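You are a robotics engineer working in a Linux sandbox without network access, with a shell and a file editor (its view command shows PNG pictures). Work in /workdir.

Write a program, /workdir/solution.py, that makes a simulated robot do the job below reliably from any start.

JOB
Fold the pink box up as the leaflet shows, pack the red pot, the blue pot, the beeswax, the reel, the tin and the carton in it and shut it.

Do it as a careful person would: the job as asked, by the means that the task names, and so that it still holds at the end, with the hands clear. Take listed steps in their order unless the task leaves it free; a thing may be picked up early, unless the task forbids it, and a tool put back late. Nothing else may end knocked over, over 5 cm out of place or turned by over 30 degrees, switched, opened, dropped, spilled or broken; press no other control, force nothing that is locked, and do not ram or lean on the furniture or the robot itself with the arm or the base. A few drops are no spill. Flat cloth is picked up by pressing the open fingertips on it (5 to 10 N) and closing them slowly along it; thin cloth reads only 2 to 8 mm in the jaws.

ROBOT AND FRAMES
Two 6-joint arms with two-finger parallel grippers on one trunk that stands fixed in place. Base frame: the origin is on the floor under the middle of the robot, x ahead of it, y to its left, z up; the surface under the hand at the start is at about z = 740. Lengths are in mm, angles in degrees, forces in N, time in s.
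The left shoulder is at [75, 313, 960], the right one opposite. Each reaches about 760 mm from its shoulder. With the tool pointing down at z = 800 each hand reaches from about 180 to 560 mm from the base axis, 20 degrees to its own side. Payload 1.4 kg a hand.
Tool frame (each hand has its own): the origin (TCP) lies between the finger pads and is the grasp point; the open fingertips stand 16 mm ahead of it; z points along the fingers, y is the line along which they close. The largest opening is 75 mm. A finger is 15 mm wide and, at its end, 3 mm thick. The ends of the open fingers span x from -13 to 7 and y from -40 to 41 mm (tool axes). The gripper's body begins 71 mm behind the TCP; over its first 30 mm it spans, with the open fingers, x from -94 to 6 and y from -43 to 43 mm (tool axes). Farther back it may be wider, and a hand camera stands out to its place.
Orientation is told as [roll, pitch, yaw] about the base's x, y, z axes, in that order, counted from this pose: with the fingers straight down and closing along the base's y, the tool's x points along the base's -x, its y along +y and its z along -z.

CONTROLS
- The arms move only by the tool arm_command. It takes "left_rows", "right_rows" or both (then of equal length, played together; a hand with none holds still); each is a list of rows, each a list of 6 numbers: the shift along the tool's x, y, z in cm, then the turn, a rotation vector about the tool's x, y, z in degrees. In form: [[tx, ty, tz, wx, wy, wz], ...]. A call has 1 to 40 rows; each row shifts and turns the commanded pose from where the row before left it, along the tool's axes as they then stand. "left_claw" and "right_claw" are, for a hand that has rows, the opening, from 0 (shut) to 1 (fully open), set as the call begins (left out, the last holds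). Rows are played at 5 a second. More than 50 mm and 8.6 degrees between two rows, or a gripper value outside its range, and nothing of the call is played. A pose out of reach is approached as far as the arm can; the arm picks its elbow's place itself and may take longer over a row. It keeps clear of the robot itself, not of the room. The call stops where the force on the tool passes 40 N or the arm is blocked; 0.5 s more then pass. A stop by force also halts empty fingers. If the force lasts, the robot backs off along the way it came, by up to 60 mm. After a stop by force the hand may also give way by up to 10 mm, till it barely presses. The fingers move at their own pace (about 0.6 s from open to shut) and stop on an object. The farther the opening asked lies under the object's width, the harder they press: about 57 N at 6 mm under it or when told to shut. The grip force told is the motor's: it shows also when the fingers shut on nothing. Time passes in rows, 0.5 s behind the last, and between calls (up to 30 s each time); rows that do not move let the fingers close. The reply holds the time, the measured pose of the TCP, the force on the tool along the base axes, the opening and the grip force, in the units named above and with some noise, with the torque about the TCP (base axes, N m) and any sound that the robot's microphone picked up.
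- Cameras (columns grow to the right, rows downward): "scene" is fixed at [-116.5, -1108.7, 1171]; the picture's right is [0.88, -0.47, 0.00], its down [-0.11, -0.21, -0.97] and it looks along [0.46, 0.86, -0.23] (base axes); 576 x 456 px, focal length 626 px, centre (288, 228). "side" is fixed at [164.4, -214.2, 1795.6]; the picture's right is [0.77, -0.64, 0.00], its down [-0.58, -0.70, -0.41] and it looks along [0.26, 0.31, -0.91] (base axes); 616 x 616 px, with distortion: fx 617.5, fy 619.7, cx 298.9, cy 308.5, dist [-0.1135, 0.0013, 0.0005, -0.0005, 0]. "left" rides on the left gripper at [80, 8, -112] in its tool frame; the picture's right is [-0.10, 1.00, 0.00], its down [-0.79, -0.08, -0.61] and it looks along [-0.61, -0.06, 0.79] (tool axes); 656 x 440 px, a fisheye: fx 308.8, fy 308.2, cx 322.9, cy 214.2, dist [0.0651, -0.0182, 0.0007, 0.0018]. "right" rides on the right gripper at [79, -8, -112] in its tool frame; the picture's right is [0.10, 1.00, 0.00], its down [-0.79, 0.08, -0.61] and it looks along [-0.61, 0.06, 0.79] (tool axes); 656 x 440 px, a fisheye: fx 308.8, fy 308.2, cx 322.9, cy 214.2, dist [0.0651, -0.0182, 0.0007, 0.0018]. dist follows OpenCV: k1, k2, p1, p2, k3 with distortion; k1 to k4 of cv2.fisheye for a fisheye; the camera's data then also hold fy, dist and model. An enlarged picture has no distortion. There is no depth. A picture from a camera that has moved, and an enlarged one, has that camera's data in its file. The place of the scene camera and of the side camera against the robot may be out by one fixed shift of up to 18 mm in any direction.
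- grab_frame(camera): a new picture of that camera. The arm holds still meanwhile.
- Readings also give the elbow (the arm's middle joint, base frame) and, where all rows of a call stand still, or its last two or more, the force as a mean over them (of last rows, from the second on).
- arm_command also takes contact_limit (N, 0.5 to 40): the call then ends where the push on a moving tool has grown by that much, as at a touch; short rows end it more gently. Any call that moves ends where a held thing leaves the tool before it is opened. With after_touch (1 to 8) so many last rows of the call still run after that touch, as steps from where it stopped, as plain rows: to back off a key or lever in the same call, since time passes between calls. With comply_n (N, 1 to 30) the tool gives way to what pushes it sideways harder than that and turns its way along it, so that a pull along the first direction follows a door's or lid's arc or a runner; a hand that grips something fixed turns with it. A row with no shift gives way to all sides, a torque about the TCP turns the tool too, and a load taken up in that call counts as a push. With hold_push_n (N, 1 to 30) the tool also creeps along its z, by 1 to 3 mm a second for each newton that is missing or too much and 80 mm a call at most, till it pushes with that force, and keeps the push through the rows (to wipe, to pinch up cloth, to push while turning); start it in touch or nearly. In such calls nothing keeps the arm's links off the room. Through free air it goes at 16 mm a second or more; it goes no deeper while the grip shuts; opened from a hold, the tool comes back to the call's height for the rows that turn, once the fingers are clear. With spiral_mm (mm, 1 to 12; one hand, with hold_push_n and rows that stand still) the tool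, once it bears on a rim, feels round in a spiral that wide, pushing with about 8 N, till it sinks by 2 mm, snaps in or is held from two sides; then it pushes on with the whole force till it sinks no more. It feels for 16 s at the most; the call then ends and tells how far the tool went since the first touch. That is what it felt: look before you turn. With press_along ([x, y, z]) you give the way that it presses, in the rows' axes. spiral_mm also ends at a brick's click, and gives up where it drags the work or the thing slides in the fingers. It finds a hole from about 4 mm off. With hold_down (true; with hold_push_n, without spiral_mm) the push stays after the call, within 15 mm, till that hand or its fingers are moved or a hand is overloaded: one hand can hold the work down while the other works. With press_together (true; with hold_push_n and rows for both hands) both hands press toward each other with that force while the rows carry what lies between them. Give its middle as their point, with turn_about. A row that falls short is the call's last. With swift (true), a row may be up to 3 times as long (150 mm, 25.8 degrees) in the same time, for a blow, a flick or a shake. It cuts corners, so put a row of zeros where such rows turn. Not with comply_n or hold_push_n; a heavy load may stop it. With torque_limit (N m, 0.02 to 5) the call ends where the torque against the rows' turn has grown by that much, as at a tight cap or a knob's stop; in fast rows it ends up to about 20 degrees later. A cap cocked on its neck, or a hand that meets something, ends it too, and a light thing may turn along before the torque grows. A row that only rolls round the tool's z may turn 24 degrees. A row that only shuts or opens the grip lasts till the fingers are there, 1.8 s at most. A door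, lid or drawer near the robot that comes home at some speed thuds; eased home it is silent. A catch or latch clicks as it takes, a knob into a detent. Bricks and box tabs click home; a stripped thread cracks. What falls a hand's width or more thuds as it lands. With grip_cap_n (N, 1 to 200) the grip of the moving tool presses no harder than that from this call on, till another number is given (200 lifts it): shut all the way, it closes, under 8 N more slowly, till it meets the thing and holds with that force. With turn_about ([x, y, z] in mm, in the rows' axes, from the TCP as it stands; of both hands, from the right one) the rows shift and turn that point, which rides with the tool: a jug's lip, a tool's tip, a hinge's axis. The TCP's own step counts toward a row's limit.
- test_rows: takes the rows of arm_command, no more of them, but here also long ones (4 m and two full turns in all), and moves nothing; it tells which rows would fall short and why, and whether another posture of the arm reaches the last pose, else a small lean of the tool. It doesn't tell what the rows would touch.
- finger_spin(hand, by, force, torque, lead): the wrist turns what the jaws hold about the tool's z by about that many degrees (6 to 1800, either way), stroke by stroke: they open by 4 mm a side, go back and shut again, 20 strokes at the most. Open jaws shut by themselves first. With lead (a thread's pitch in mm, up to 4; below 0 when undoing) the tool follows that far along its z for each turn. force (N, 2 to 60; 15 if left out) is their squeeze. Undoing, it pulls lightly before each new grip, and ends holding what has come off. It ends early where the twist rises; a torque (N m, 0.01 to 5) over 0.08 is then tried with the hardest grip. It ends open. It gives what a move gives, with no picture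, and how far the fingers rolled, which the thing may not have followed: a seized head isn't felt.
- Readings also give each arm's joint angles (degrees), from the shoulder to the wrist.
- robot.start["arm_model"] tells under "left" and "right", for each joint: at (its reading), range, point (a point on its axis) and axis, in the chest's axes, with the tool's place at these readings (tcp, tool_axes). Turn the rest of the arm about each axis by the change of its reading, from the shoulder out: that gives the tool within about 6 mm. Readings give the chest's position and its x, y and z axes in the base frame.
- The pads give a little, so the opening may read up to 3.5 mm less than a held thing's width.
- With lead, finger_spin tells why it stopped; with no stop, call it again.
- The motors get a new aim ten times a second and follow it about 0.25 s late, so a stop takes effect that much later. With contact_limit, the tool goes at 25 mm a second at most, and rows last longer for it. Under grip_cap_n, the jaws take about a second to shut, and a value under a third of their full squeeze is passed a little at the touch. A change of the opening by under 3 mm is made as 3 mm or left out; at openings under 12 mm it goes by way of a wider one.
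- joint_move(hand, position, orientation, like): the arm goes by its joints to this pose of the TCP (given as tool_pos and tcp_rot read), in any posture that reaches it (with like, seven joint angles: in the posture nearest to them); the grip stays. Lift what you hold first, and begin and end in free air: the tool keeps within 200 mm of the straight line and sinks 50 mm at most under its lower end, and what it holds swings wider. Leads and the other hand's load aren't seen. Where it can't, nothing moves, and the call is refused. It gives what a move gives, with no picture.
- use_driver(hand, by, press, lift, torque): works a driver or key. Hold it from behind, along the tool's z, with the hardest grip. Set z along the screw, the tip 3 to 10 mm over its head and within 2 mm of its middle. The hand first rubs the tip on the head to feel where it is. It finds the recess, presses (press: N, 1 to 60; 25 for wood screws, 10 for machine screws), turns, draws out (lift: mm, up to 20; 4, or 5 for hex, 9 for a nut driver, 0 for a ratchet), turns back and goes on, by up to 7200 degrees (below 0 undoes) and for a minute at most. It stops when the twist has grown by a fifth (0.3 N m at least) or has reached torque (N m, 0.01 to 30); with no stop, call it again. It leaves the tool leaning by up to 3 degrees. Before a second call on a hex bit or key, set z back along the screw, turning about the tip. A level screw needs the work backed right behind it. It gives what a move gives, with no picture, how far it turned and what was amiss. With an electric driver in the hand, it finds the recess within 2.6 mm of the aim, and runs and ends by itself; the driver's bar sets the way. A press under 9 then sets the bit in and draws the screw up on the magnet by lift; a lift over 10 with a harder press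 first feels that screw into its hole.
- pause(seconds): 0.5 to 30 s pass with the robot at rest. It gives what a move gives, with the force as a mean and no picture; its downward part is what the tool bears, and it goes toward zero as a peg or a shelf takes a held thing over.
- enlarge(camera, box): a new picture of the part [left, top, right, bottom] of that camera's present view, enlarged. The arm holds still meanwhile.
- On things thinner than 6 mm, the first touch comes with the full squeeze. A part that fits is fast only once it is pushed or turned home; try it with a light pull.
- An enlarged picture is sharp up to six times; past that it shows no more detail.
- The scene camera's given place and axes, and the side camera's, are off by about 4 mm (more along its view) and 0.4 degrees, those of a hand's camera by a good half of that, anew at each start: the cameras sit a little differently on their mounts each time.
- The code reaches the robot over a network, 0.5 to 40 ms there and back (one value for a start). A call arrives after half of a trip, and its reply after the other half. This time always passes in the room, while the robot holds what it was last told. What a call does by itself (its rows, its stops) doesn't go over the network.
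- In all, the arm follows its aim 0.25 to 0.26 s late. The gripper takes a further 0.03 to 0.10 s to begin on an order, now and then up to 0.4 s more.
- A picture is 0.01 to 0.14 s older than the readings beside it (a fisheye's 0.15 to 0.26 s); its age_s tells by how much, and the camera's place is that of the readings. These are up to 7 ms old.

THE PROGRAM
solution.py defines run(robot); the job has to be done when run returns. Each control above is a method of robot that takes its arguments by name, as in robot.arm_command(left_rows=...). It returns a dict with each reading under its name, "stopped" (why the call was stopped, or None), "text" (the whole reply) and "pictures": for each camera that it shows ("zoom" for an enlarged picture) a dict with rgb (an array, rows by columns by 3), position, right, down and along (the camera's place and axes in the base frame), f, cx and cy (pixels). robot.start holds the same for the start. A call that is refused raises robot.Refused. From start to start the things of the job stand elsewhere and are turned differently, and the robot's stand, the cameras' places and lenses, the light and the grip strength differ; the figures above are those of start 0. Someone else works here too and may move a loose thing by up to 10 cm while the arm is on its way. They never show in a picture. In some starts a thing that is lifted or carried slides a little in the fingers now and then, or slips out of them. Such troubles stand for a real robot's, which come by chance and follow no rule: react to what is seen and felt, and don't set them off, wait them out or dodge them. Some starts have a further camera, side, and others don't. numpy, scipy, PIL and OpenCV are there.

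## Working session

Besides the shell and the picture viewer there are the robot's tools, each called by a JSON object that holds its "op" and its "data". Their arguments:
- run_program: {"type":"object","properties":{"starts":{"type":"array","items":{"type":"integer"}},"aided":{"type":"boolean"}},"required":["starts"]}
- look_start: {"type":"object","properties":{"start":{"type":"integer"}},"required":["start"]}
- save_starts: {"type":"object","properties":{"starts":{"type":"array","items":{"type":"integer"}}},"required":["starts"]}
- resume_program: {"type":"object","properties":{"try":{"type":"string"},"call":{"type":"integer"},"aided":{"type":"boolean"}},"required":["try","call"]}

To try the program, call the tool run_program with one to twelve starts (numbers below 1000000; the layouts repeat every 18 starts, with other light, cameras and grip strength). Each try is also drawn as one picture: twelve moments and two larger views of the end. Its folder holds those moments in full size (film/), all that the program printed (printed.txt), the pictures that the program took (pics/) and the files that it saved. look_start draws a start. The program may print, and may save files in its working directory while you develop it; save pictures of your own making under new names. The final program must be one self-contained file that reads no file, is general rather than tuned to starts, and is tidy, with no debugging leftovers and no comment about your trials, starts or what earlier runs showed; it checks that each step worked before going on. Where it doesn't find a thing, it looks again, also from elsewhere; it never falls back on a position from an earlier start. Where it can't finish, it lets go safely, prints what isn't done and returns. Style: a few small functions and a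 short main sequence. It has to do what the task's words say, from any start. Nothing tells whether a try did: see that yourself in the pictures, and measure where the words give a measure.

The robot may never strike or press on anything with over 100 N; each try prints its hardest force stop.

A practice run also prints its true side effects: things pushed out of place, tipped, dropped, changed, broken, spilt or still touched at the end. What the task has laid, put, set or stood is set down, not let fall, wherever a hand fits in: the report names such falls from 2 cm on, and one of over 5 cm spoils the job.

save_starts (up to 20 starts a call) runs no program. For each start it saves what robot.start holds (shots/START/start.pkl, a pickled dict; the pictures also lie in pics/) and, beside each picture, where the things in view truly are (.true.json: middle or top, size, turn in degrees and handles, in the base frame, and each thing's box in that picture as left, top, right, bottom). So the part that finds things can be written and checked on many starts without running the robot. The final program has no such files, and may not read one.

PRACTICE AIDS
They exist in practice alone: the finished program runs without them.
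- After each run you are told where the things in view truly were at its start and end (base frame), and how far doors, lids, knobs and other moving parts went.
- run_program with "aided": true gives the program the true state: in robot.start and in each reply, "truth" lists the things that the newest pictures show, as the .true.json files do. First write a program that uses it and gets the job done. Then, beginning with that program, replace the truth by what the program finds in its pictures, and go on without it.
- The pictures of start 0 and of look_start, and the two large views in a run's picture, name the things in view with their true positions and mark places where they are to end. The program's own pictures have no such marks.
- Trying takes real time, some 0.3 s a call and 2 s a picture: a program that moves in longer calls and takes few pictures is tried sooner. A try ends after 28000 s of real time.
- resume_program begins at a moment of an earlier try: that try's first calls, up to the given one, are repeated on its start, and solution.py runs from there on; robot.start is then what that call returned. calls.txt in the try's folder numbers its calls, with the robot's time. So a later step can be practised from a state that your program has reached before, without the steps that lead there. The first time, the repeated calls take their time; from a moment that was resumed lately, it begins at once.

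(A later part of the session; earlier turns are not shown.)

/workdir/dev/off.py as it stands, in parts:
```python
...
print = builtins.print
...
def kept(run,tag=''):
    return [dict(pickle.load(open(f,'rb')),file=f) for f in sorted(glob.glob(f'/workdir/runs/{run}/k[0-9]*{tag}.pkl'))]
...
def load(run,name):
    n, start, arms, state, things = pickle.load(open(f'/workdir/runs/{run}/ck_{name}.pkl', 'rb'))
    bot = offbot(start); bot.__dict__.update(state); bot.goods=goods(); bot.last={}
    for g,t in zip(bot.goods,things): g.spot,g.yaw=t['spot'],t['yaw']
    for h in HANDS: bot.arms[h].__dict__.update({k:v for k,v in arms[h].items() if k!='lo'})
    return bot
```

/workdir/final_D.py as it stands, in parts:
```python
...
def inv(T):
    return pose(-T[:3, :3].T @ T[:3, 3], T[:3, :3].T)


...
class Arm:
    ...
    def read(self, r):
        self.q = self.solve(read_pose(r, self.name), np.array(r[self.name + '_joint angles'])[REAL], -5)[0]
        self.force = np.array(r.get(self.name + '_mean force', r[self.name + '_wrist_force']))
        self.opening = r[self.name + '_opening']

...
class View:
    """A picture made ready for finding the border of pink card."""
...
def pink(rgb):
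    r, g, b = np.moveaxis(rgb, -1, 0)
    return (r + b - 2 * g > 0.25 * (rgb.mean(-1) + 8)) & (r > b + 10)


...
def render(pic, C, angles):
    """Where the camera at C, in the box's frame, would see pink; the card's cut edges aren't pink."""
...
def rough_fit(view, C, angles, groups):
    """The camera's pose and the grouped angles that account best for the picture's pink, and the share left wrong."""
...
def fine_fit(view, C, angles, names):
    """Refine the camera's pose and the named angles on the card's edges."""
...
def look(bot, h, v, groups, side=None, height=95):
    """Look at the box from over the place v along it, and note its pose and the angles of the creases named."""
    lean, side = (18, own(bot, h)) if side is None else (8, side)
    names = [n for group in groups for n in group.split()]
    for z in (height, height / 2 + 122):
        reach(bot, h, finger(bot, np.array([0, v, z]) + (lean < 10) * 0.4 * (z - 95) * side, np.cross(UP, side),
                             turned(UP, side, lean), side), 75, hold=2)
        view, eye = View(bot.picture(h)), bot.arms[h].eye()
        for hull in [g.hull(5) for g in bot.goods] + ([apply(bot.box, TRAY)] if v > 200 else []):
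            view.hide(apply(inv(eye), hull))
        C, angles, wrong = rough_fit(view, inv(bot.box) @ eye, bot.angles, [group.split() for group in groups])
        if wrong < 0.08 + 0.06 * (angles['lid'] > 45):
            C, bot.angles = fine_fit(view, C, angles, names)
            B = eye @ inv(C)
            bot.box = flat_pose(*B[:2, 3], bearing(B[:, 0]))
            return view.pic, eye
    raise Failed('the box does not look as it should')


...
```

```bash
cd /workdir && grep -n "^def pink" -A12 solution.py; grep -n "^class View" -A40 solution.py; cat runs/141_start178/pics/869_left.json; for r in runs/140_* runs/139_* runs/138_*; do echo $r $(grep -E "^ *(told|look|.*lid)" $r/printed.txt | tail -1 | cut -c1-150); done
```

```text
567:def pink(rgb):
568-    r, g, b = np.moveaxis(rgb, -1, 0)
569-    return (r + b - 2 * g > 0.25 * (rgb.mean(-1) + 8)) & (r > b + 10)
570-
571-
572-def blank_guesses(pic, C, cell=6):
573-    """The likeliest poses of the flat blank, one for each way round."""
574-    X, rgb = overhead(pic, C, (380, 0), 660, cell)
575-    evidence = np.where(pink(rgb), 1, -1.0 * (rgb.max(2) > 75)).astype(np.float32)
576-    n, found = 340 // cell, []
577-    for yaw in range(0, 360, 6):
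578-        shape = np.zeros((2 * n + 1, 2 * n + 1), np.float32)
579-        for panel in PANELS.values():
465:class View:
466-    """A picture made ready for finding the border of pink card."""
467-
468-    def __init__(self, pic):
469-        self.pic = pic
470-        f = pic['rgb'].astype(np.float32)
471-        self.pink = np.dstack([f[..., 0] + f[..., 2] - 2 * f[..., 1], f.mean(2)])
472-        self.smooth = cv2.GaussianBlur(f, (0, 0), 1.5)
473-        dark = ((self.smooth.max(2) < 75) & (np.ptp(self.smooth, axis=2) < 22)).astype(np.uint8)
474-        self.dark = cv2.dilate(cv2.morphologyEx(dark, cv2.MORPH_OPEN, np.ones((9, 9), np.uint8)),
475-                               np.ones((9, 9), np.uint8))
476-
477-    def hide(self, points):
478-        """Disregard what a thing with these corners, in the camera's frame, covers."""
479-        cv2.fillConvexPoly(self.dark, cv2.convexHull(np.int32(np.clip(project(self.pic, points), -3000, 3000))), 1)
480-
481-    def border(self, q, n, reach):
482-        """Where the pink ends along the normals n through the pixels q, and which of these finds are good."""
483-        s = np.arange(-reach - 3, reach + 3.01, 0.5)
484-        g = (q[:, None] + n[:, None] * s[None, :, None] - 0.5).astype(np.float32)
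485-        m, light = cv2.remap(self.pink, g[..., 0], g[..., 1], cv2.INTER_LINEAR).transpose(2, 0, 1)
486-        d = np.zeros_like(m)
487-        d[:, 2:-2] = m[:, :-4] + m[:, 1:-3] - m[:, 3:-1] - m[:, 4:]
488-        score = d * (np.roll(m / (light + 8), 5, 1) > 0.2) * np.exp(-0.5 * (s / reach) ** 2)
489-        i, k = np.arange(len(q)), score[:, 6:-6].argmax(1) + 6
490-        w = np.maximum(np.stack([d[i, k + j] for j in range(-3, 4)], 1) - 0.3 * d[i, k][:, None], 0)
491-        found = q + n * (s[k] + 0.5 * (w @ np.arange(-3, 4)) / (w.sum(1) + 1e-6))[:, None]
492-        ok = (score[i, k] > 0.45 * np.maximum(m[i, k - 5], 15)) & self.free(found)
493-        return found, ok
494-
495-    def free(self, q):
496-        H, W = self.dark.shape
497-        ok = (q[:, 0] > 4) & (q[:, 0] < W - 4) & (q[:, 1] > 4) & (q[:, 1] < H - 4)
498-        ok[ok] = self.dark[q[ok, 1].astype(int), q[ok, 0].astype(int)] == 0
499-        return ok
500-
501-    def match(self, C, angles, reach):
502-        """Edge points of the model (C: the camera in the box's frame) paired with pixels."""
503-        poses = panel_poses(angles)
504-        T = np.array([poses[n] for n in NAMES])
505-        eye = np.array([apply(inv(t), C[:3, 3]) for t in T])
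{"position": [244.7, 41.0, 1092.6], "right": [0.1903, 0.9818, 0.0009], "down": [0.6411, -0.125, 0.7573], "along": [0.7435, -0.1435, -0.6532], "f": 308.8, "cx": 322.9, "cy": 214.2, "fy": 308.2, "dist": [0.0651, -0.0182, 0.0007, 0.0018], "model": "fisheye", "age_s": 0.243}runs/140_start159
runs/140_start161
runs/140_start162
runs/140_start163
runs/140_start164
runs/140_start165
runs/140_start166
runs/140_start167
runs/140_start168
runs/140_start169
runs/140_start170
runs/140_start171
runs/139_start159
runs/138_start159
```

```bash
cd /workdir && tail -8 runs/140_start159/printed.txt | cut -c1-220; ls runs/140_start159 | tail; grep -n "def keep" -A14 dev/*.py; grep -n "def told" -A10 dev/*.py; for r in runs/140_* runs/137_* runs/136_*; do echo $r $(tail -3 $r/printed.txt | head -2| cut -c1-150); done
```

```text
k088_item.pkl
k089_look.pkl
k090_item.pkl
k091_look.pkl
k092_flap.pkl
k093_look.pkl
log.txt
pics
printed.txt
solution.py
dev/d_dev.py:64:def keep(bot, tag, h, pic, **more):
dev/d_dev.py-65-    arm = bot.arms[h]
dev/d_dev.py-66-    keep.n = getattr(keep, 'n', 0) + 1
dev/d_dev.py-67-    pickle.dump(dict(tag=tag, h=h, pic=pic, q=arm.q, C=arm.now @ arm.mount, opening=arm.opening, box=bot.box, angles=dict(getattr(bot, 'angles', {})),
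dev/d_dev.py-68-                     truth=bot.last.get('truth') if hasattr(bot, 'last') else None, **more), open(f'k{keep.n:03d}_{tag}.pkl', 'wb'))
dev/d_dev.py-69-
dev/d_dev.py-70-
dev/d_dev.py-71-class Counted:
dev/d_dev.py-72-    def __init__(self, robot, n=0, start=None):
dev/d_dev.py-73-        self.seen = {}
dev/d_dev.py-74-        self.r, self.n, self.start, self.Refused = robot, n, start or robot.start, robot.Refused
dev/d_dev.py-75-
dev/d_dev.py-76-    def __getattr__(self, k):
dev/d_dev.py-77-        def call(**kw):
dev/d_dev.py-78-            self.n += 1
--
dev/dry.py:5:def keep(*a,**k): pass
dev/dry.py-6-def look(bot,h,v,names,side=None):
dev/dry.py-7-    lean, side = (18, own(bot, h)) if side is None else (8, side)
dev/dry.py-8-    reach(bot, h, finger(bot, np.array([0, v, 95]), np.cross(UP, side), turned(UP, side, lean), side), 75, hold=1)
dev/dry.py-9-class Dry(Bot):
dev/dry.py-10-    def __init__(s,n=7,box=None,**angles):
dev/dry.py-11-        class R:
dev/dry.py-12-            start=globals()['start'](n)
dev/dry.py-13-            def pause(**k): return s.reply
dev/dry.py-14-        Bot.__init__(s,R)
dev/dry.py-15-        t=things(n); s.box=flat_pose(*(box or (*t['pink box']['centre'][:2],t['pink box']['yaw'])))
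dev/dry.py-16-        s.angles=dict(dict.fromkeys([*NAMES,'roll'],0.0),**angles); s.goods=goods()
dev/dry.py-17-        for g in s.goods: g.spot,g.yaw=np.array(t[g.name]['centre'][:2]),t[g.name]['yaw']
dev/dry.py-18-        way=np.sign(s.box[0,0]); s.back,s.front=HANDS[::int(way)]
dev/dry.py-19-        s.reset()
dev/d2_look.py:9:def told(bot, names, wrong):
dev/d2_look.py-10-    b, a = truth(bot.last)[0], dict(bot.robot.seen)
dev/d2_look.py-11-    if 'top' in a and 'inner' in a:
dev/d2_look.py-12-        a['roll'] = a['top'] + a['inner']
dev/d2_look.py-13-    print('   look', keep.n, f"t={bot.reply['time_s']:.0f} wrong={wrong:.3f}", rnd([*bot.box[:2, 3], bearing(bot.box[:, 0])]), b and rnd(b), ' '.join(f'{n}={bot.angles[n]:.1f}/{a.get(n, np.nan):.0f}' for n in names))
runs/140_start159
runs/140_start161
runs/140_start162
runs/140_start163
runs/140_start164
runs/140_start165
runs/140_start166
runs/140_start167
runs/140_start168
runs/140_start169
runs/140_start170
runs/140_start171
runs/137_start153
runs/136_start145
runs/136_start146
runs/136_start151
runs/136_start152
runs/136_start153
runs/136_start154
runs/136_start155
runs/136_start156
runs/136_start157
runs/136_start158
runs/136_start159
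runs/136_start160
```

```bash
cd /workdir && for r in runs/140_* runs/136_* runs/135_* runs/134_* runs/133_* runs/132_* runs/131_*; do [ -f $r/log.txt ] && echo $r $(grep -E "look" $r/log.txt | tail -1 | cut -c1-150); done; grep -h "look failed" runs/1[2-4]*/log.txt | head -20; grep -H "look failed" runs/1[2-4]*/log.txt | head -20
```

```text
runs/140_start159 look 93 t=1426 wrong=0.095 (399,-30,0) (407,-29,741,0,0) lid=94.9/95
runs/140_start161 look 86 t=1331 wrong=0.100 (387,-28,1) (396,-31,741,0,0) lid=91.0/95
runs/140_start162 look 92 t=1415 wrong=0.103 (396,-35,0) (398,-37,741,0,0) lid=93.3/95
runs/140_start163 look 91 t=1396 wrong=0.097 (381,-41,-4) (378,-38,741,-4,0) lid=92.1/95
runs/140_start164 look 98 t=1436 wrong=0.094 (399,-23,0) (397,-27,741,0,0) lid=91.9/95
runs/140_start165 look 103 t=1470 wrong=0.093 (395,-41,-2) (392,-47,741,-2,0) lid=93.1/95
runs/140_start166 look 84 t=1293 wrong=0.104 (393,-35,-1) (385,-34,741,0,0) lid=93.1/95
runs/140_start167 look 89 t=1355 wrong=0.105 (383,-36,0) (391,-42,741,0,0) lid=93.1/95
runs/140_start168 look 88 t=1318 wrong=0.102 (393,-38,1) (395,-43,741,1,0) lid=91.6/95
runs/140_start169 look 91 t=1389 wrong=0.112 (396,-35,3) (409,-35,741,4,0) lid=93.5/95
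runs/140_start170 look 106 t=1532 wrong=0.110 (401,-37,0) (394,-37,741,0,0) lid=94.3/95
runs/140_start171 look 85 t=1311 wrong=0.096 (391,-42,-1) (402,-39,741,-1,0) lid=94.0/95
runs/136_start145 look 88 t=1398 wrong=0.107 (384,-41,-3) (383,-38,741,-3,0) lid=92.3/95
runs/136_start146 look 99 t=1448 wrong=0.086 (392,-28,2) (390,-34,741,1,0) lid=93.2/95
runs/136_start151 look 91 t=1424 wrong=0.104 (389,-38,-3) (402,-38,741,-2,0) lid=91.8/95
runs/136_start152 look 95 t=1396 wrong=0.099 (396,-38,-1) (389,-39,741,-1,0) lid=90.7/95
runs/136_start153 look 87 t=1490 wrong=0.118 (381,-37,-1) (394,-35,741,0,0) lid=92.0/95
runs/136_start154 look 90 t=1412 wrong=0.091 (398,-40,0) (401,-42,741,1,0) lid=93.4/95
runs/136_start155 look 100 t=1465 wrong=0.096 (384,-37,-2) (389,-38,741,-2,0) lid=93.4/95
runs/136_start156 look 85 t=1363 wrong=0.101 (380,-41,-2) (381,-48,741,-2,0) lid=92.7/95
runs/136_start157 look 103 t=1531 wrong=0.094 (408,-39,3) (397,-43,741,3,0) lid=93.9/95
runs/136_start158 look 88 t=1371 wrong=0.097 (403,-29,0) (401,-33,741,0,0) lid=93.1/95
runs/136_start159 FAILED the box does not look as it should
runs/136_start160 look 88 t=1380 wrong=0.137 (387,29,179) (399,29,741,178,0) lid=93.6/95
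runs/135_start145 look 3 t=862 wrong=0.025 (378,-41,-4) (375,-37,741,-4,0) front=88.7/90 roll=183.9/179
runs/134_start145 look 7 t=846 wrong=0.020 (378,-40,-4) (375,-36,741,-4,0) front=50.1/52 roll=107.2/113
runs/133_start145 look 3 t=777 wrong=0.055 (376,-43,-5) (375,-38,741,-4,0) front=90.5/89 roll=111.6/179
runs/132_start145 look 6 t=821 wrong=0.024 (380,-44,-4) (377,-42,741,-4,0) front=49.9/52 roll=103.7/111
runs/131_start145 look 6 t=729 wrong=0.025 (375,-45,-4) (374,-41,741,-4,0) front=7.4/9 roll=52.8/53
   look failed 78 0.1
   look failed 79 0.1
   look failed 90 0.099
   look failed 91 0.099
   look failed 102 0.104
   look failed 103 0.105
runs/136_start159/log.txt:   look failed 78 0.1
runs/136_start159/log.txt:   look failed 79 0.1
runs/136_start159/log.txt:   look failed 90 0.099
runs/136_start159/log.txt:   look failed 91 0.099
runs/136_start159/log.txt:   look failed 102 0.104
runs/136_start159/log.txt:   look failed 103 0.105
```

```bash
cd /workdir && cat > xp/final178.py <<'E'
exec(open('/workdir/dev/off.py').read())
from PIL import Image
k=kept('136_start160','look')[-1]
C0=inv(k['box'])@k['C']
print(k['angles'])
outs=[]
for f in ('866','869'):
    pic=json.load(open(f'/workdir/runs/141_start178/pics/{f}_left.json')); pic['rgb']=np.array(Image.open(f'/workdir/runs/141_start178/pics/{f}_left.png').convert('RGB'))
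    view=View(pic)
    C,a,w=rough_fit(view,C0,k['angles'],[['lid']]); print(f,w,a['lid'])
    C,a=fine_fit(view,C,a,['lid']); C,a,w=rough_fit(view,C,a,[['lid']]); print(f,w,a['lid'])
    im=pic['rgb'].copy(); r=render(pic,C,a)>0; p=pink(pic['rgb'].astype(np.float32)); im[r&~p]=(0,255,0); outs.append(im)
pic=k['pic']; view=View(pic); C,a,w=rough_fit(view,C0,k['angles'],[['lid']]); print(w)
im=pic['rgb'].copy(); r=render(pic,C,a)>0; p=pink(pic['rgb'].astype(np.float32)); im[r&~p]=(0,255,0); outs.append(im)
Image.fromarray(np.hstack([o[:260,180:480] for o in outs])).resize((1800,520)).save('/workdir/pics/m1.png')
E
python3 xp/final178.py
```

```text
{'base': 0.0, 'front': np.float64(89.73149363546142), 'top': 0.0, 'inner': 0.0, 'back': 88, 'lid': 93, 'flap': 87, 'side+': np.float64(86.0021598269274), 'fear+': np.float64(94.14947267561), 'bear+': np.float64(92.1942452270076), 'wing+': np.float64(94.05082809827663), 'side-': np.float64(85.10292803991838), 'fear-': np.float64(92.74602218282763), 'bear-': np.float64(92.15623242839898), 'wing-': np.float64(95.54067511868165), 'roll': 180.0}
866 0.14354013161595142 98.0
866 0.0804421768707483 95.0
869 0.17620939471839214 98.0
869 0.09274098515201508 95.0
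0.11980143408714837
```

View /workdir/pics/m1.png

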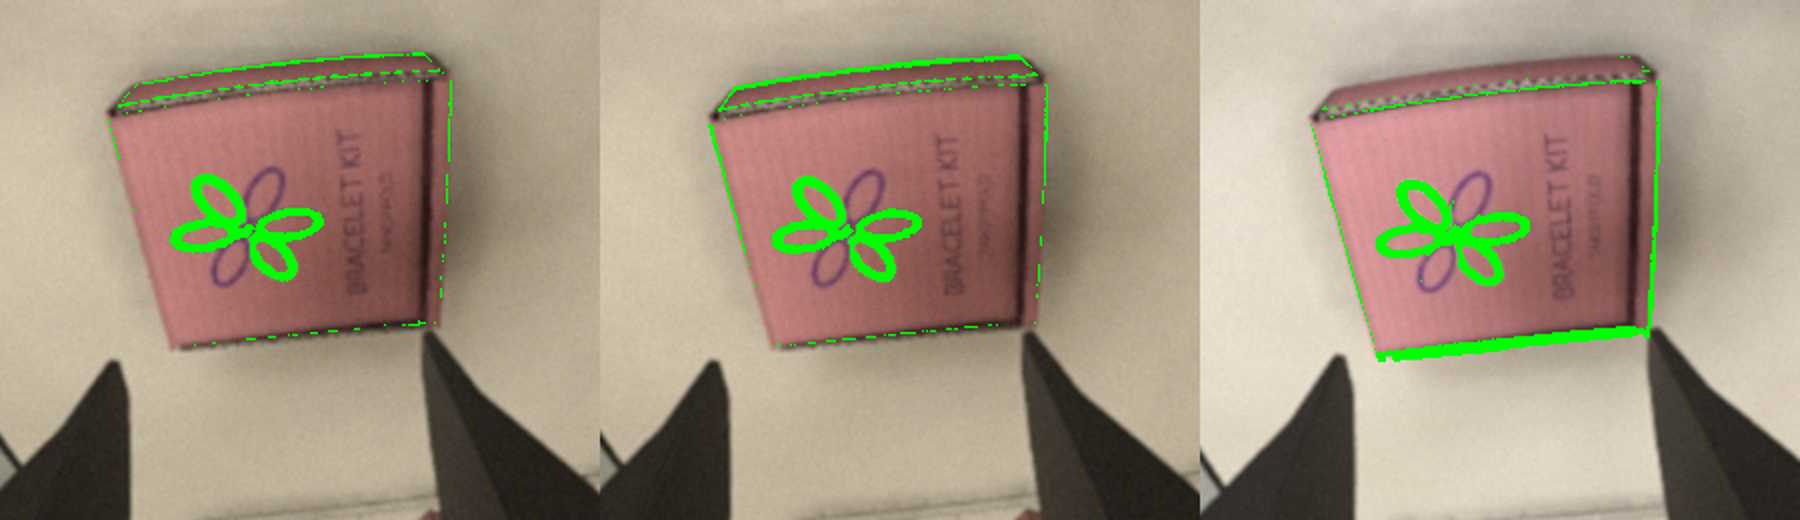

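```bash
cd /workdir && cp -r dev dev_bak_141 && sed -i "s/if wrong < 0.08 + 0.06 \* (angles\['lid'\] > 45):/if wrong < (0.22 if angles['lid'] > 45 else 0.08):  # a lowered lid shows its print, which isn't pink/" dev/f_sk.py && python3 mkfinal.py && diff solution.py final_D.py; cp solution.py final_E.py; python3 -m pyflakes solution.py 2>/dev/null | head; awk '{ if (length($0)>m) m=length($0) } END {print m}' solution.py; grep -n "#" solution.py | head -60
```

```text
undefined: set() lines 1842
955c955
<         if wrong < (0.22 if angles['lid'] > 45 else 0.08):  # a lowered lid shows its print, which isn't pink
---
>         if wrong < 0.08 + 0.06 * (angles['lid'] > 45):
120
19:TIP = 16.0  # from the TCP to the fingertips
27:# --- Geometry ---------------------------------------------------------------------------------------------------------
132:# --- The arms ---------------------------------------------------------------------------------------------------------
134:REAL = [0, 1, 3, 4, 5, 6]  # the joints that move, of the seven that are read
135:LAG = np.array([0.15, 0.85, 0.55, 0.4, 0.42, 0.4])  # how far friction keeps each joint behind its command
136:STIFF = np.array([70, 70, 70, 11, 11, 10.0])  # N m per radian
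137:ELBOW_LEAST = 16  # just short of a stretched arm
139:PALE = np.array([1.06, 1, 0.91])  # the table's colour in a balanced picture
382:# --- The box's shape, and how it is found in a picture ----------------------------------------------------------------
384:CARD = 3.0  # its thickness
423:TRAY = np.array(list(product((-90, 90), (-60, 100), (0, 120))), float)  # the room it takes while it is tipped
590:# The angles that each crease can have.
675:# --- Calibration ------------------------------------------------------------------------------------------------------
677:# Stances to look from, for the left hand (the right one mirrors it): fingertips, yaw, and lean toward +x and +y.
682:# How far joints, camera mount and the arm's seat may be from what is told.
731:# --- The things to pack, and how they are found in a picture ----------------------------------------------------------
856:    bare |= (cv2.dilate(covered, np.ones((7, 7))) > 0) & (X[..., 0] > 310)  # nearer, the blank may overhang the table
861:# --- Moves about the box ----------------------------------------------------------------------------------------------
955:        if wrong < (0.22 if angles['lid'] > 45 else 0.08):  # a lowered lid shows its print, which isn't pink
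990:# --- Folding ----------------------------------------------------------------------------------------------------------
1170:    limp = total > 45  # creases that were bent before don't keep the front wall upright
1254:# --- The back wall and the lid ----------------------------------------------------------------------------------------
1473:# --- Moving the things ------------------------------------------------------------------------------------------------
1475:LEANS = (25, 32, 39, 46, 12)  # of a hand that takes a thing, the handiest first; more lean reaches further
1476:CARRY, SLIDE = 74.0, 12.0  # the height of a carried thing, and how far short of its place in the box it comes down
1477:# Points on the robot's own mounting plate, and on the blank's outline.
1758:# --- The job ----------------------------------------------------------------------------------------------------------
```

{"op": "run_program", "data": {"starts": [185,186,187,188,189,190,191,192,193,194,195,196], "aided": false}}

```text
start 185: the program ran to its end; ended at 1375 s after 738 calls; force stops 0; side effects: none; picture: runs/142_start185/film.png
truly, at the start (base frame, mm): pink box middle [372.0, 26.0, 741.0], turned -12.0 degrees; red pot middle [597.0, 183.0, 751.0], turned -40.0 degrees; pink box inside top [372.0, 28.0, 743.0], turned -12.0 degrees; blue pot middle [603.0, 39.0, 751.0], turned 51.0 degrees; beeswax middle [510.0, -207.0, 749.0], turned 157.0 degrees; reel middle [564.0, 111.0, 750.0], turned 7.0 degrees; tin middle [611.0, -105.0, 749.0], turned -166.0 degrees; carton middle [537.0, -111.0, 750.0], turned -169.0 degrees; teal peg bar middle [386.0, -528.0, 753.0], turned -87.0 degrees; pink peg bar middle [436.0, -532.0, 753.0], turned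 88.0 degrees; purple t-shirt middle [397.0, 669.0, 765.0], its own corners (two of the hem, then the upper outer ends) [[330.0, 667.0, 742.0], [396.0, 644.0, 767.0], [374.0, 749.0, 741.0], [376.0, 591.0, 741.0]], the middle of its top edge [467.0, 742.0, 741.0], 20% lying open; pink peg bar middle [486.0, -528.0, 753.0], turned -89.0 degrees; yellow peg bar middle [536.0, -532.0, 753.0], turned -87.0 degrees; pink box lid flap middle [433.0, 322.0, 741.0], turned to 0.0 degrees (shut 90.0, open 0.0); teal peg bar middle [586.0, -528.0, 753.0], turned -92.0 degrees; pink box left lid wing middle [326.0, 250.0, 741.0], turned to 0.0 degrees (shut 90.0, open 0.0)
truly, at the end (base frame, mm): pink box middle [390.0, -37.0, 741.0], turned -4.0 degrees; red pot middle [427.0, 16.0, 754.0], turned -18.0 degrees; pink box inside top [390.0, -36.0, 743.0], turned -4.0 degrees; blue pot middle [366.0, 18.0, 754.0], turned 95.0 degrees; beeswax middle [360.0, -23.0, 752.0], turned -128.0 degrees; reel middle [418.0, -30.0, 753.0], turned -3.0 degrees; tin middle [427.0, -71.0, 752.0], turned -101.0 degrees; carton middle [364.0, -62.0, 753.0], turned 175.0 degrees; pink box lid middle [390.0, -30.0, 786.0], turned to 94.8 degrees (shut 90.0, open 0.0); pink box left lid wing middle [319.0, -28.0, 768.0], turned to 92.7 degrees (shut 90.0, open 0.0); pink box left side middle [313.0, -32.0, 766.0], turned to 89.6 degrees (shut 90.0, open 0.0); pink box wall top middle [384.0, -116.0, 790.0], turned to 87.6 degrees (shut 90.0, open 0.0); pink box left back ear middle [345.0, 44.0, 766.0], turned to 89.5 degrees (shut 90.0, open 0.0); pink box left front ear middle [337.0, -112.0, 766.0], turned to 89.6 degrees (shut 90.0, open 0.0); pink box inner wall middle [385.0, -112.0,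 766.0], turned to 91.5 degrees (shut 90.0, open 0.0); pink box back wall middle [395.0, 45.0, 766.0], turned to 87.6 degrees (shut 90.0, open 0.0)
truly, parts that move: pink box lid flap turns from 90 (shut) to 0 (open) degrees: 0 at the start, 0 to 115.5 on the way, 84.9 at the end; pink box left lid wing turns from 90 (shut) to 0 (open) degrees: 0 at the start, 0 to 172 on the way, 92.7 at the end; pink box left back ear turns from 90 (shut) to 0 (open) degrees: 0 at the start, -47.2 to 172.1 on the way, 89.5 at the end; pink box wall top turns from 90 (shut) to 0 (open) degrees: -0 at the start, -0.8 to 97.2 on the way, 87.6 at the end; pink box inner wall turns from 90 (shut) to 0 (open) degrees: 0 at the start, 0 to 109.5 on the way, 91.5 at the end; pink box front wall turns from 90 (shut) to 0 (open) degrees: -0 at the start, -0.3 to 90.6 on the way, 89.4 at the end; pink box left front ear turns from 90 (shut) to 0 (open) degrees: -0 at the start, -47.2 to 172.1 on the way, 89.6 at the end; pink box back wall turns from 90 (shut) to 0 (open) degrees: -0 at the start, -0.4 to 90.5 on the way, 87.6 at the end
The box is folded, packed and shut.

start 186: the program ran to its end; ended at 1225 s after 652 calls; force stops 0; side effects: none; picture: runs/142_start186/film.png
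truly, at the start (base frame, mm): pink box middle [391.0, -122.0, 741.0], turned 20.0 degrees; red pot middle [603.0, -155.0, 751.0], turned -132.0 degrees; pink box inside top [390.0, -120.0, 743.0], turned 20.0 degrees; blue pot middle [656.0, -3.0, 751.0], turned -93.0 degrees; beeswax middle [564.0, -310.0, 749.0], turned 87.0 degrees; reel middle [617.0, 156.0, 750.0], turned 88.0 degrees; tin middle [617.0, -226.0, 749.0], turned 75.0 degrees; carton middle [563.0, -53.0, 750.0], turned -70.0 degrees; pink box left lid wing middle [234.0, 44.0, 741.0], turned to 0.0 degrees (shut 90.0, open 0.0); pink box lid middle [321.0, 72.0, 741.0], turned to 0.0 degrees (shut 90.0, open 0.0); pink box lid flap middle [288.0, 162.0, 741.0], turned to 0.0 degrees (shut 90.0, open 0.0); teal peg bar middle [436.0, -678.0, 753.0], turned -87.0 degrees; pink box left back ear middle [261.0, -57.0, 741.0], turned to 0.0 degrees (shut 90.0, open 0.0); pink box back wall middle [355.0, -22.0, 741.0], turned to -0.0 degrees (shut 90.0, open 0.0); pink box right lid wing middle [405.0, 106.0, 741.0], turned to 0.0 degrees (shut 90.0, open 0.0); pink peg bar middle [486.0, -682.0, 753.0], turned 88.0 degrees
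truly, at the end (base frame, mm): pink box middle [398.0, -49.0, 741.0], turned 2.0 degrees; red pot middle [430.0, 1.0, 754.0], turned -55.0 degrees; pink box inside top [398.0, -47.0, 743.0], turned 2.0 degrees; blue pot middle [368.0, 1.0, 754.0], turned -28.0 degrees; beeswax middle [368.0, -45.0, 752.0], turned -179.0 degrees; reel middle [424.0, -43.0, 753.0], turned 83.0 degrees; tin middle [437.0, -83.0, 752.0], turned 161.0 degrees; carton middle [378.0, -88.0, 753.0], turned 3.0 degrees; pink box lid middle [398.0, -42.0, 786.0], turned to 94.9 degrees (shut 90.0, open 0.0); pink box left lid wing middle [327.0, -47.0, 768.0], turned to 92.7 degrees (shut 90.0, open 0.0); pink box left side middle [322.0, -52.0, 766.0], turned to 89.7 degrees (shut 90.0, open 0.0); pink box wall top middle [401.0, -127.0, 790.0], turned to 87.2 degrees (shut 90.0, open 0.0); pink box left back ear middle [346.0, 27.0, 766.0], turned to 89.8 degrees (shut 90.0, open 0.0); pink box left front ear middle [354.0, -129.0, 766.0], turned to 89.6 degrees (shut 90.0, open 0.0); pink box back wall middle [395.0, 34.0, 766.0], turned to 87.6 degrees (shut 90.0, open 0.0); pink box inner wall middle [401.0, -124.0, 766.0], turned to 91.9 degrees (shut 90.0, open 0.0)
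truly, parts that move: pink box left lid wing turns from 90 (shut) to 0 (open) degrees: 0 at the start, 0 to 172 on the way, 92.7 at the end; pink box lid turns from 90 (shut) to 0 (open) degrees: 0 at the start, -0.7 to 94.9 on the way, 94.9 at the end; pink box lid flap turns from 90 (shut) to 0 (open) degrees: 0 at the start, 0 to 113.8 on the way, 84.8 at the end; pink box left back ear turns from 90 (shut) to 0 (open) degrees: 0 at the start, -76 to 172.1 on the way, 89.8 at the end; pink box back wall turns from 90 (shut) to 0 (open) degrees: -0 at the start, -0.6 to 90.5 on the way, 87.6 at the end; pink box right lid wing turns from 90 (shut) to 0 (open) degrees: 0 at the start, 0 to 172 on the way, 94.6 at the end; pink box left side turns from 90 (shut) to 0 (open) degrees: -0 at the start, -0 to 160.7 on the way, 89.7 at the end; pink box left front ear turns from 90 (shut) to 0 (open) degrees: -0 at the start, -76 to 172.1 on the way, 89.6 at the end
The box is folded, packed and shut.

start 187: the program ran to its end; ended at 1395 s after 738 calls; force stops 0; side effects: none; picture: runs/142_start187/film.png
truly, at the start (base frame, mm): pink box middle [412.0, -73.0, 741.0], turned 14.0 degrees; red pot middle [551.0, 137.0, 751.0], turned 111.0 degrees; pink box inside top [412.0, -72.0, 743.0], turned 14.0 degrees; blue pot middle [646.0, 150.0, 751.0], turned 173.0 degrees; beeswax middle [608.0, -199.0, 749.0], turned 101.0 degrees; reel middle [554.0, 213.0, 750.0], turned -159.0 degrees; tin middle [645.0, -263.0, 749.0], turned -57.0 degrees; carton middle [617.0, -20.0, 750.0], turned -153.0 degrees; purple t-shirt middle [447.0, 569.0, 765.0], its own corners (two of the hem, then the upper outer ends) [[380.0, 567.0, 742.0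], [446.0, 544.0, 767.0], [424.0, 649.0, 741.0], [426.0, 491.0, 741.0]], the middle of its top edge [517.0, 641.0, 741.0], 20% lying open; pink box left front ear middle [339.0, -201.0, 741.0], turned to -0.0 degrees (shut 90.0, open 0.0); pink box left side middle [314.0, -97.0, 741.0], turned to -0.0 degrees (shut 90.0, open 0.0); pink box front wall middle [437.0, -176.0, 741.0], turned to -0.0 degrees (shut 90.0, open 0.0); pink box wall top middle [443.0, -203.0, 741.0], turned to -0.0 degrees (shut 90.0, open 0.0); pink box inner wall middle [450.0, -229.0, 741.0], turned to 0.0 degrees (shut 90.0, open 0.0); pink box left back ear middle [290.0, 5.0, 741.0], turned to 0.0 degrees (shut 90.0, open 0.0); pink box back wall middle [387.0, 30.0, 741.0], turned to -0.0 degrees (shut 90.0, open 0.0)
truly, at the end (base frame, mm): pink box middle [410.0, -35.0, 741.0], turned 3.0 degrees; red pot middle [438.0, 15.0, 754.0], turned 147.0 degrees; pink box inside top [410.0, -34.0, 743.0], turned 3.0 degrees; blue pot middle [379.0, 16.0, 754.0], turned -179.0 degrees; beeswax middle [377.0, -26.0, 752.0], turned -176.0 degrees; reel middle [433.0, -27.0, 753.0], turned -93.0 degrees; tin middle [448.0, -66.0, 752.0], turned 33.0 degrees; carton middle [387.0, -63.0, 753.0], turned -175.0 degrees; pink box lid middle [410.0, -28.0, 786.0], turned to 94.8 degrees (shut 90.0, open 0.0); pink box left lid wing middle [339.0, -34.0, 768.0], turned to 93.1 degrees (shut 90.0, open 0.0); pink box wall top middle [414.0, -114.0, 790.0], turned to 86.3 degrees (shut 90.0, open 0.0); pink box left side middle [334.0, -39.0, 766.0], turned to 89.6 degrees (shut 90.0, open 0.0); pink box left back ear middle [356.0, 40.0, 766.0], turned to 90.1 degrees (shut 90.0, open 0.0); pink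 box left front ear middle [367.0, -116.0, 766.0], turned to 89.6 degrees (shut 90.0, open 0.0); pink box inner wall middle [414.0, -110.0, 766.0], turned to 92.8 degrees (shut 90.0, open 0.0); pink box lid flap middle [414.0, -105.0, 763.0], turned to 84.9 degrees (shut 90.0, open 0.0)
truly, parts that move: pink box left front ear turns from 90 (shut) to 0 (open) degrees: -0 at the start, -48.2 to 172.1 on the way, 89.6 at the end; pink box left side turns from 90 (shut) to 0 (open) degrees: -0 at the start, -0 to 153 on the way, 89.6 at the end; pink box front wall turns from 90 (shut) to 0 (open) degrees: -0 at the start, -0.2 to 90.6 on the way, 89.4 at the end; pink box wall top turns from 90 (shut) to 0 (open) degrees: -0 at the start, -0.9 to 97.3 on the way, 86.3 at the end; pink box inner wall turns from 90 (shut) to 0 (open) degrees: 0 at the start, 0 to 111.3 on the way, 92.8 at the end; pink box left back ear turns from 90 (shut) to 0 (open) degrees: 0 at the start, -48.2 to 172.1 on the way, 90.1 at the end; pink box back wall turns from 90 (shut) to 0 (open) degrees: -0 at the start, -0.3 to 90.5 on the way, 89.9 at the end; pink box left lid wing turns from 90 (shut) to 0 (open) degrees: 0 at the start, 0 to 172 on the way, 93.1 at the end
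The box is folded, packed and shut.

start 188: the program ran to its end; ended at 1415 s after 762 calls; force stops 0; side effects: none; picture: runs/142_start188/film.png
truly, at the start (base frame, mm): pink box middle [324.0, 175.0, 741.0], turned 8.0 degrees; red pot middle [560.0, 324.0, 751.0], turned 172.0 degrees; pink box inside top [324.0, 177.0, 743.0], turned 8.0 degrees; blue pot middle [518.0, -55.0, 751.0], turned -170.0 degrees; beeswax middle [541.0, -195.0, 749.0], turned 87.0 degrees; reel middle [422.0, -47.0, 750.0], turned 11.0 degrees; tin middle [593.0, 135.0, 749.0], turned 139.0 degrees; carton middle [611.0, -126.0, 750.0], turned 103.0 degrees; teal peg bar middle [386.0, -528.0, 753.0], turned -87.0 degrees; pink box right side middle [424.0, 189.0, 741.0], turned to -0.0 degrees (shut 90.0, open 0.0); pink peg bar middle [436.0, -532.0, 753.0], turned 88.0 degrees; pink box back wall middle [309.0, 280.0, 741.0], turned to -0.0 degrees (shut 90.0, open 0.0); pink box front wall middle [338.0, 71.0, 741.0], turned to -0.0 degrees (shut 90.0, open 0.0); pink box right back ear middle [409.0, 293.0, 741.0], turned to 0.0 degrees (shut 90.0, open 0.0); pink box left side middle [224.0, 162.0, 741.0], turned to -0.0 degrees (shut 90.0, open 0.0); pink peg bar middle [486.0, -528.0, 753.0], turned -89.0 degrees
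truly, at the end (base frame, mm): pink box middle [390.0, -27.0, 741.0], turned -3.0 degrees; pink box inside top [391.0, -25.0, 743.0], turned -3.0 degrees; blue pot middle [365.0, 26.0, 754.0], turned -110.0 degrees; beeswax middle [364.0, -18.0, 752.0], turned -179.0 degrees; reel middle [417.0, -22.0, 753.0], turned 80.0 degrees; tin middle [426.0, -63.0, 752.0], turned 128.0 degrees; carton middle [367.0, -55.0, 753.0], turned 178.0 degrees; pink box lid middle [391.0, -20.0, 786.0], turned to 94.7 degrees (shut 90.0, open 0.0); pink box left lid wing middle [320.0, -19.0, 768.0], turned to 92.9 degrees (shut 90.0, open 0.0); pink box left side middle [314.0, -23.0, 766.0], turned to 89.6 degrees (shut 90.0, open 0.0); pink box wall top middle [387.0, -105.0, 790.0], turned to 87.7 degrees (shut 90.0, open 0.0); pink box left back ear middle [345.0, 54.0, 766.0], turned to 89.4 degrees (shut 90.0, open 0.0); pink box left front ear middle [339.0, -103.0, 766.0], turned to 89.6 degrees (shut 90.0, open 0.0); pink box inner wall middle [387.0, -101.0, 766.0], turned to 91.5 degrees (shut 90.0, open 0.0); pink box back wall middle [394.0, 56.0, 766.0], turned to 87.7 degrees (shut 90.0, open 0.0); pink box lid flap middle [387.0, -97.0, 764.0], turned to 85.0 degrees (shut 90.0, open 0.0)
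truly, parts that move: pink box right side turns from 90 (shut) to 0 (open) degrees: -0 at the start, -0 to 148.8 on the way, 89.8 at the end; pink box back wall turns from 90 (shut) to 0 (open) degrees: -0 at the start, -0.7 to 90.6 on the way, 87.7 at the end; pink box front wall turns from 90 (shut) to 0 (open) degrees: -0 at the start, -0.2 to 90.6 on the way, 89.4 at the end; pink box right back ear turns from 90 (shut) to 0 (open) degrees: 0 at the start, -31 to 172 on the way, 90 at the end; pink box left side turns from 90 (shut) to 0 (open) degrees: -0 at the start, -0 to 159.8 on the way, 89.6 at the end; pink box inner wall turns from 90 (shut) to 0 (open) degrees: 0 at the start, 0 to 108.6 on the way, 91.5 at the end; pink box wall top turns from 90 (shut) to 0 (open) degrees: -0 at the start, -0.7 to 97.7 on the way, 87.7 at the end; pink box left front ear turns from 90 (shut) to 0 (open) degrees: -0 at the start, -71.7 to 172.1 on the way, 89.6 at the end
The box is folded, packed and shut.

start 189: the program ran to its end; ended at 1453 s after 809 calls; force stops 0; side effects: none; picture: runs/142_start189/film.png
truly, at the start (base frame, mm): pink box middle [319.0, -103.0, 741.0], turned -27.0 degrees; red pot middle [523.0, 231.0, 751.0], turned -126.0 degrees; pink box inside top [319.0, -102.0, 743.0], turned -27.0 degrees; blue pot middle [585.0, 121.0, 751.0], turned 155.0 degrees; beeswax middle [546.0, -232.0, 749.0], turned -90.0 degrees; reel middle [559.0, -3.0, 750.0], turned 125.0 degrees; tin middle [618.0, -243.0, 749.0], turned -37.0 degrees; carton middle [573.0, -173.0, 750.0], turned 151.0 degrees; pink box right front ear middle [360.0, -245.0, 741.0], turned to -0.0 degrees (shut 90.0, open 0.0); pink box front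 wall middle [271.0, -198.0, 741.0], turned to -0.0 degrees (shut 90.0, open 0.0); pink box wall top middle [259.0, -222.0, 741.0], turned to -0.0 degrees (shut 90.0, open 0.0); pink box inner wall middle [247.0, -246.0, 741.0], turned to 0.0 degrees (shut 90.0, open 0.0); pink box left back ear middle [276.0, 36.0, 741.0], turned to 0.0 degrees (shut 90.0, open 0.0); pink box left lid wing middle [332.0, 124.0, 741.0], turned to 0.0 degrees (shut 90.0, open 0.0); pink box right side middle [409.0, -149.0, 741.0], turned to -0.0 degrees (shut 90.0, open 0.0); pink box lid middle [411.0, 81.0, 741.0], turned to 0.0 degrees (shut 90.0, open 0.0)
truly, at the end (base frame, mm): pink box middle [386.0, -40.0, 741.0], turned -4.0 degrees; red pot middle [422.0, 8.0, 754.0], turned -106.0 degrees; pink box inside top [386.0, -39.0, 743.0], turned -4.0 degrees; blue pot middle [363.0, 15.0, 754.0], turned 140.0 degrees; beeswax middle [357.0, -26.0, 752.0], turned -65.0 degrees; reel middle [414.0, -34.0, 753.0], turned 97.0 degrees; tin middle [419.0, -80.0, 752.0], turned 43.0 degrees; carton middle [361.0, -68.0, 753.0], turned 174.0 degrees; pink box lid middle [387.0, -33.0, 786.0], turned to 94.8 degrees (shut 90.0, open 0.0); pink box left lid wing middle [316.0, -30.0, 768.0], turned to 93.7 degrees (shut 90.0, open 0.0); pink box wall top middle [381.0, -119.0, 790.0], turned to 87.6 degrees (shut 90.0, open 0.0); pink box left side middle [310.0, -35.0, 766.0], turned to 89.7 degrees (shut 90.0, open 0.0); pink box left back ear middle [342.0, 41.0, 766.0], turned to 89.7 degrees (shut 90.0, open 0.0); pink box left front ear middle [333.0, -115.0, 766.0], turned to 89.6 degrees (shut 90.0, open 0.0); pink box inner wall middle [381.0, -115.0, 766.0], turned to 91.5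 degrees (shut 90.0, open 0.0); pink box back wall middle [392.0, 42.0, 766.0], turned to 87.6 degrees (shut 90.0, open 0.0)
truly, parts that move: pink box right front ear turns from 90 (shut) to 0 (open) degrees: -0 at the start, -36.6 to 172.1 on the way, 89.6 at the end; pink box front wall turns from 90 (shut) to 0 (open) degrees: -0 at the start, -0.3 to 90.6 on the way, 89.4 at the end; pink box wall top turns from 90 (shut) to 0 (open) degrees: -0 at the start, -0.7 to 96.9 on the way, 87.6 at the end; pink box inner wall turns from 90 (shut) to 0 (open) degrees: 0 at the start, 0 to 106.5 on the way, 91.5 at the end; pink box left back ear turns from 90 (shut) to 0 (open) degrees: 0 at the start, -54.3 to 172.1 on the way, 89.7 at the end; pink box left lid wing turns from 90 (shut) to 0 (open) degrees: 0 at the start, 0 to 172 on the way, 93.7 at the end; pink box right side turns from 90 (shut) to 0 (open) degrees: -0 at the start, -0 to 148.8 on the way, 89.7 at the end; pink box lid turns from 90 (shut) to 0 (open) degrees: 0 at the start, -0.6 to 94.9 on the way, 94.8 at the end
The box is folded, packed and shut.

start 190: the program ran to its end; ended at 1322 s after 703 calls; force stops 0; side effects: none; picture: runs/142_start190/film.png
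truly, at the start (base frame, mm): pink box middle [385.0, -80.0, 741.0], turned 35.0 degrees; red pot middle [520.0, 87.0, 751.0], turned -170.0 degrees; pink box inside top [384.0, -79.0, 743.0], turned 35.0 degrees; blue pot middle [618.0, -32.0, 751.0], turned -13.0 degrees; beeswax middle [597.0, -348.0, 749.0], turned -140.0 degrees; reel middle [644.0, 39.0, 750.0], turned 1.0 degrees; tin middle [636.0, -142.0, 749.0], turned 119.0 degrees; carton middle [597.0, -238.0, 750.0], turned 83.0 degrees; purple t-shirt middle [447.0, 519.0, 765.0], its own corners (two of the hem, then the upper outer ends) [[380.0, 517.0, 742.0], [446.0, 494.0, 767.0], [424.0, 599.0, 741.0], [426.0, 441.0, 741.0]], the middle of its top edge [517.0, 591.0, 741.0], 20% lying open; pink box lid flap middle [210.0, 166.0, 741.0], turned to 0.0 degrees (shut 90.0, open 0.0); pink box right lid wing middle [338.0, 143.0, 741.0], turned to 0.0 degrees (shut 90.0, open 0.0); teal peg bar middle [436.0, -678.0, 753.0], turned -87.0 degrees; pink box left front ear middle [364.0, -226.0, 741.0], turned to -0.0 degrees (shut 90.0, open 0.0); pink peg bar middle [486.0, -682.0, 753.0], turned 88.0 degrees; pink box lid middle [266.0, 88.0, 741.0], turned to -0.0 degrees (shut 90.0, open 0.0); pink peg bar middle [536.0, -678.0, 753.0], turned -89.0 degrees
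truly, at the end (base frame, mm): pink box middle [402.0, -42.0, 741.0], turned 2.0 degrees; red pot middle [434.0, 12.0, 754.0], turned -160.0 degrees; pink box inside top [402.0, -40.0, 743.0], turned 2.0 degrees; blue pot middle [371.0, 9.0, 754.0], turned 53.0 degrees; beeswax middle [369.0, -33.0, 752.0], turned -44.0 degrees; reel middle [423.0, -29.0, 753.0], turned 28.0 degrees; tin middle [439.0, -73.0, 752.0], turned -166.0 degrees; carton middle [378.0, -74.0, 753.0], turned -179.0 degrees; pink box lid middle [402.0, -35.0, 786.0], turned to 94.8 degrees (shut 90.0, open 0.0); pink box left lid wing middle [331.0, -40.0, 768.0], turned to 93.3 degrees (shut 90.0, open 0.0); pink box left side middle [325.0, -45.0, 766.0], turned to 89.6 degrees (shut 90.0, open 0.0); pink box wall top middle [405.0, -120.0, 790.0], turned to 87.1 degrees (shut 90.0, open 0.0); pink box left back ear middle [350.0, 34.0, 766.0], turned to 90.2 degrees (shut 90.0, open 0.0); pink box left front ear middle [358.0, -122.0, 766.0], turned to 89.6 degrees (shut 90.0, open 0.0); pink box inner wall middle [405.0, -116.0, 766.0], turned to 92.1 degrees (shut 90.0, open 0.0); pink box back wall middle [399.0, 41.0, 766.0], turned to 87.6 degrees (shut 90.0, open 0.0)
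truly, parts that move: pink box lid flap turns from 90 (shut) to 0 (open) degrees: 0 at the start, 0 to 113.7 on the way, 84.9 at the end; pink box right lid wing turns from 90 (shut) to 0 (open) degrees: 0 at the start, 0 to 172 on the way, 93.3 at the end; pink box left front ear turns from 90 (shut) to 0 (open) degrees: -0 at the start, -65.6 to 172.1 on the way, 89.6 at the end; pink box lid turns from 90 (shut) to 0 (open) degrees: -0 at the start, -0.7 to 94.8 on the way, 94.8 at the end; pink box left side turns from 90 (shut) to 0 (open) degrees: -0 at the start, -0 to 158.2 on the way, 89.6 at the end; pink box back wall turns from 90 (shut) to 0 (open) degrees: -0 at the start, -0.5 to 90.5 on the way, 87.6 at the end; pink box right back ear turns from 90 (shut) to 0 (open) degrees: 0 at the start, -31.4 to 172.1 on the way, 90.1 at the end; pink box left lid wing turns from 90 (shut) to 0 (open) degrees: 0 at the start, 0 to 172 on the way, 93.3 at the end
The box is folded, packed and shut.

start 191: the program ran to its end; ended at 1407 s after 763 calls; force stops 0; side effects: none; picture: runs/142_start191/film.png
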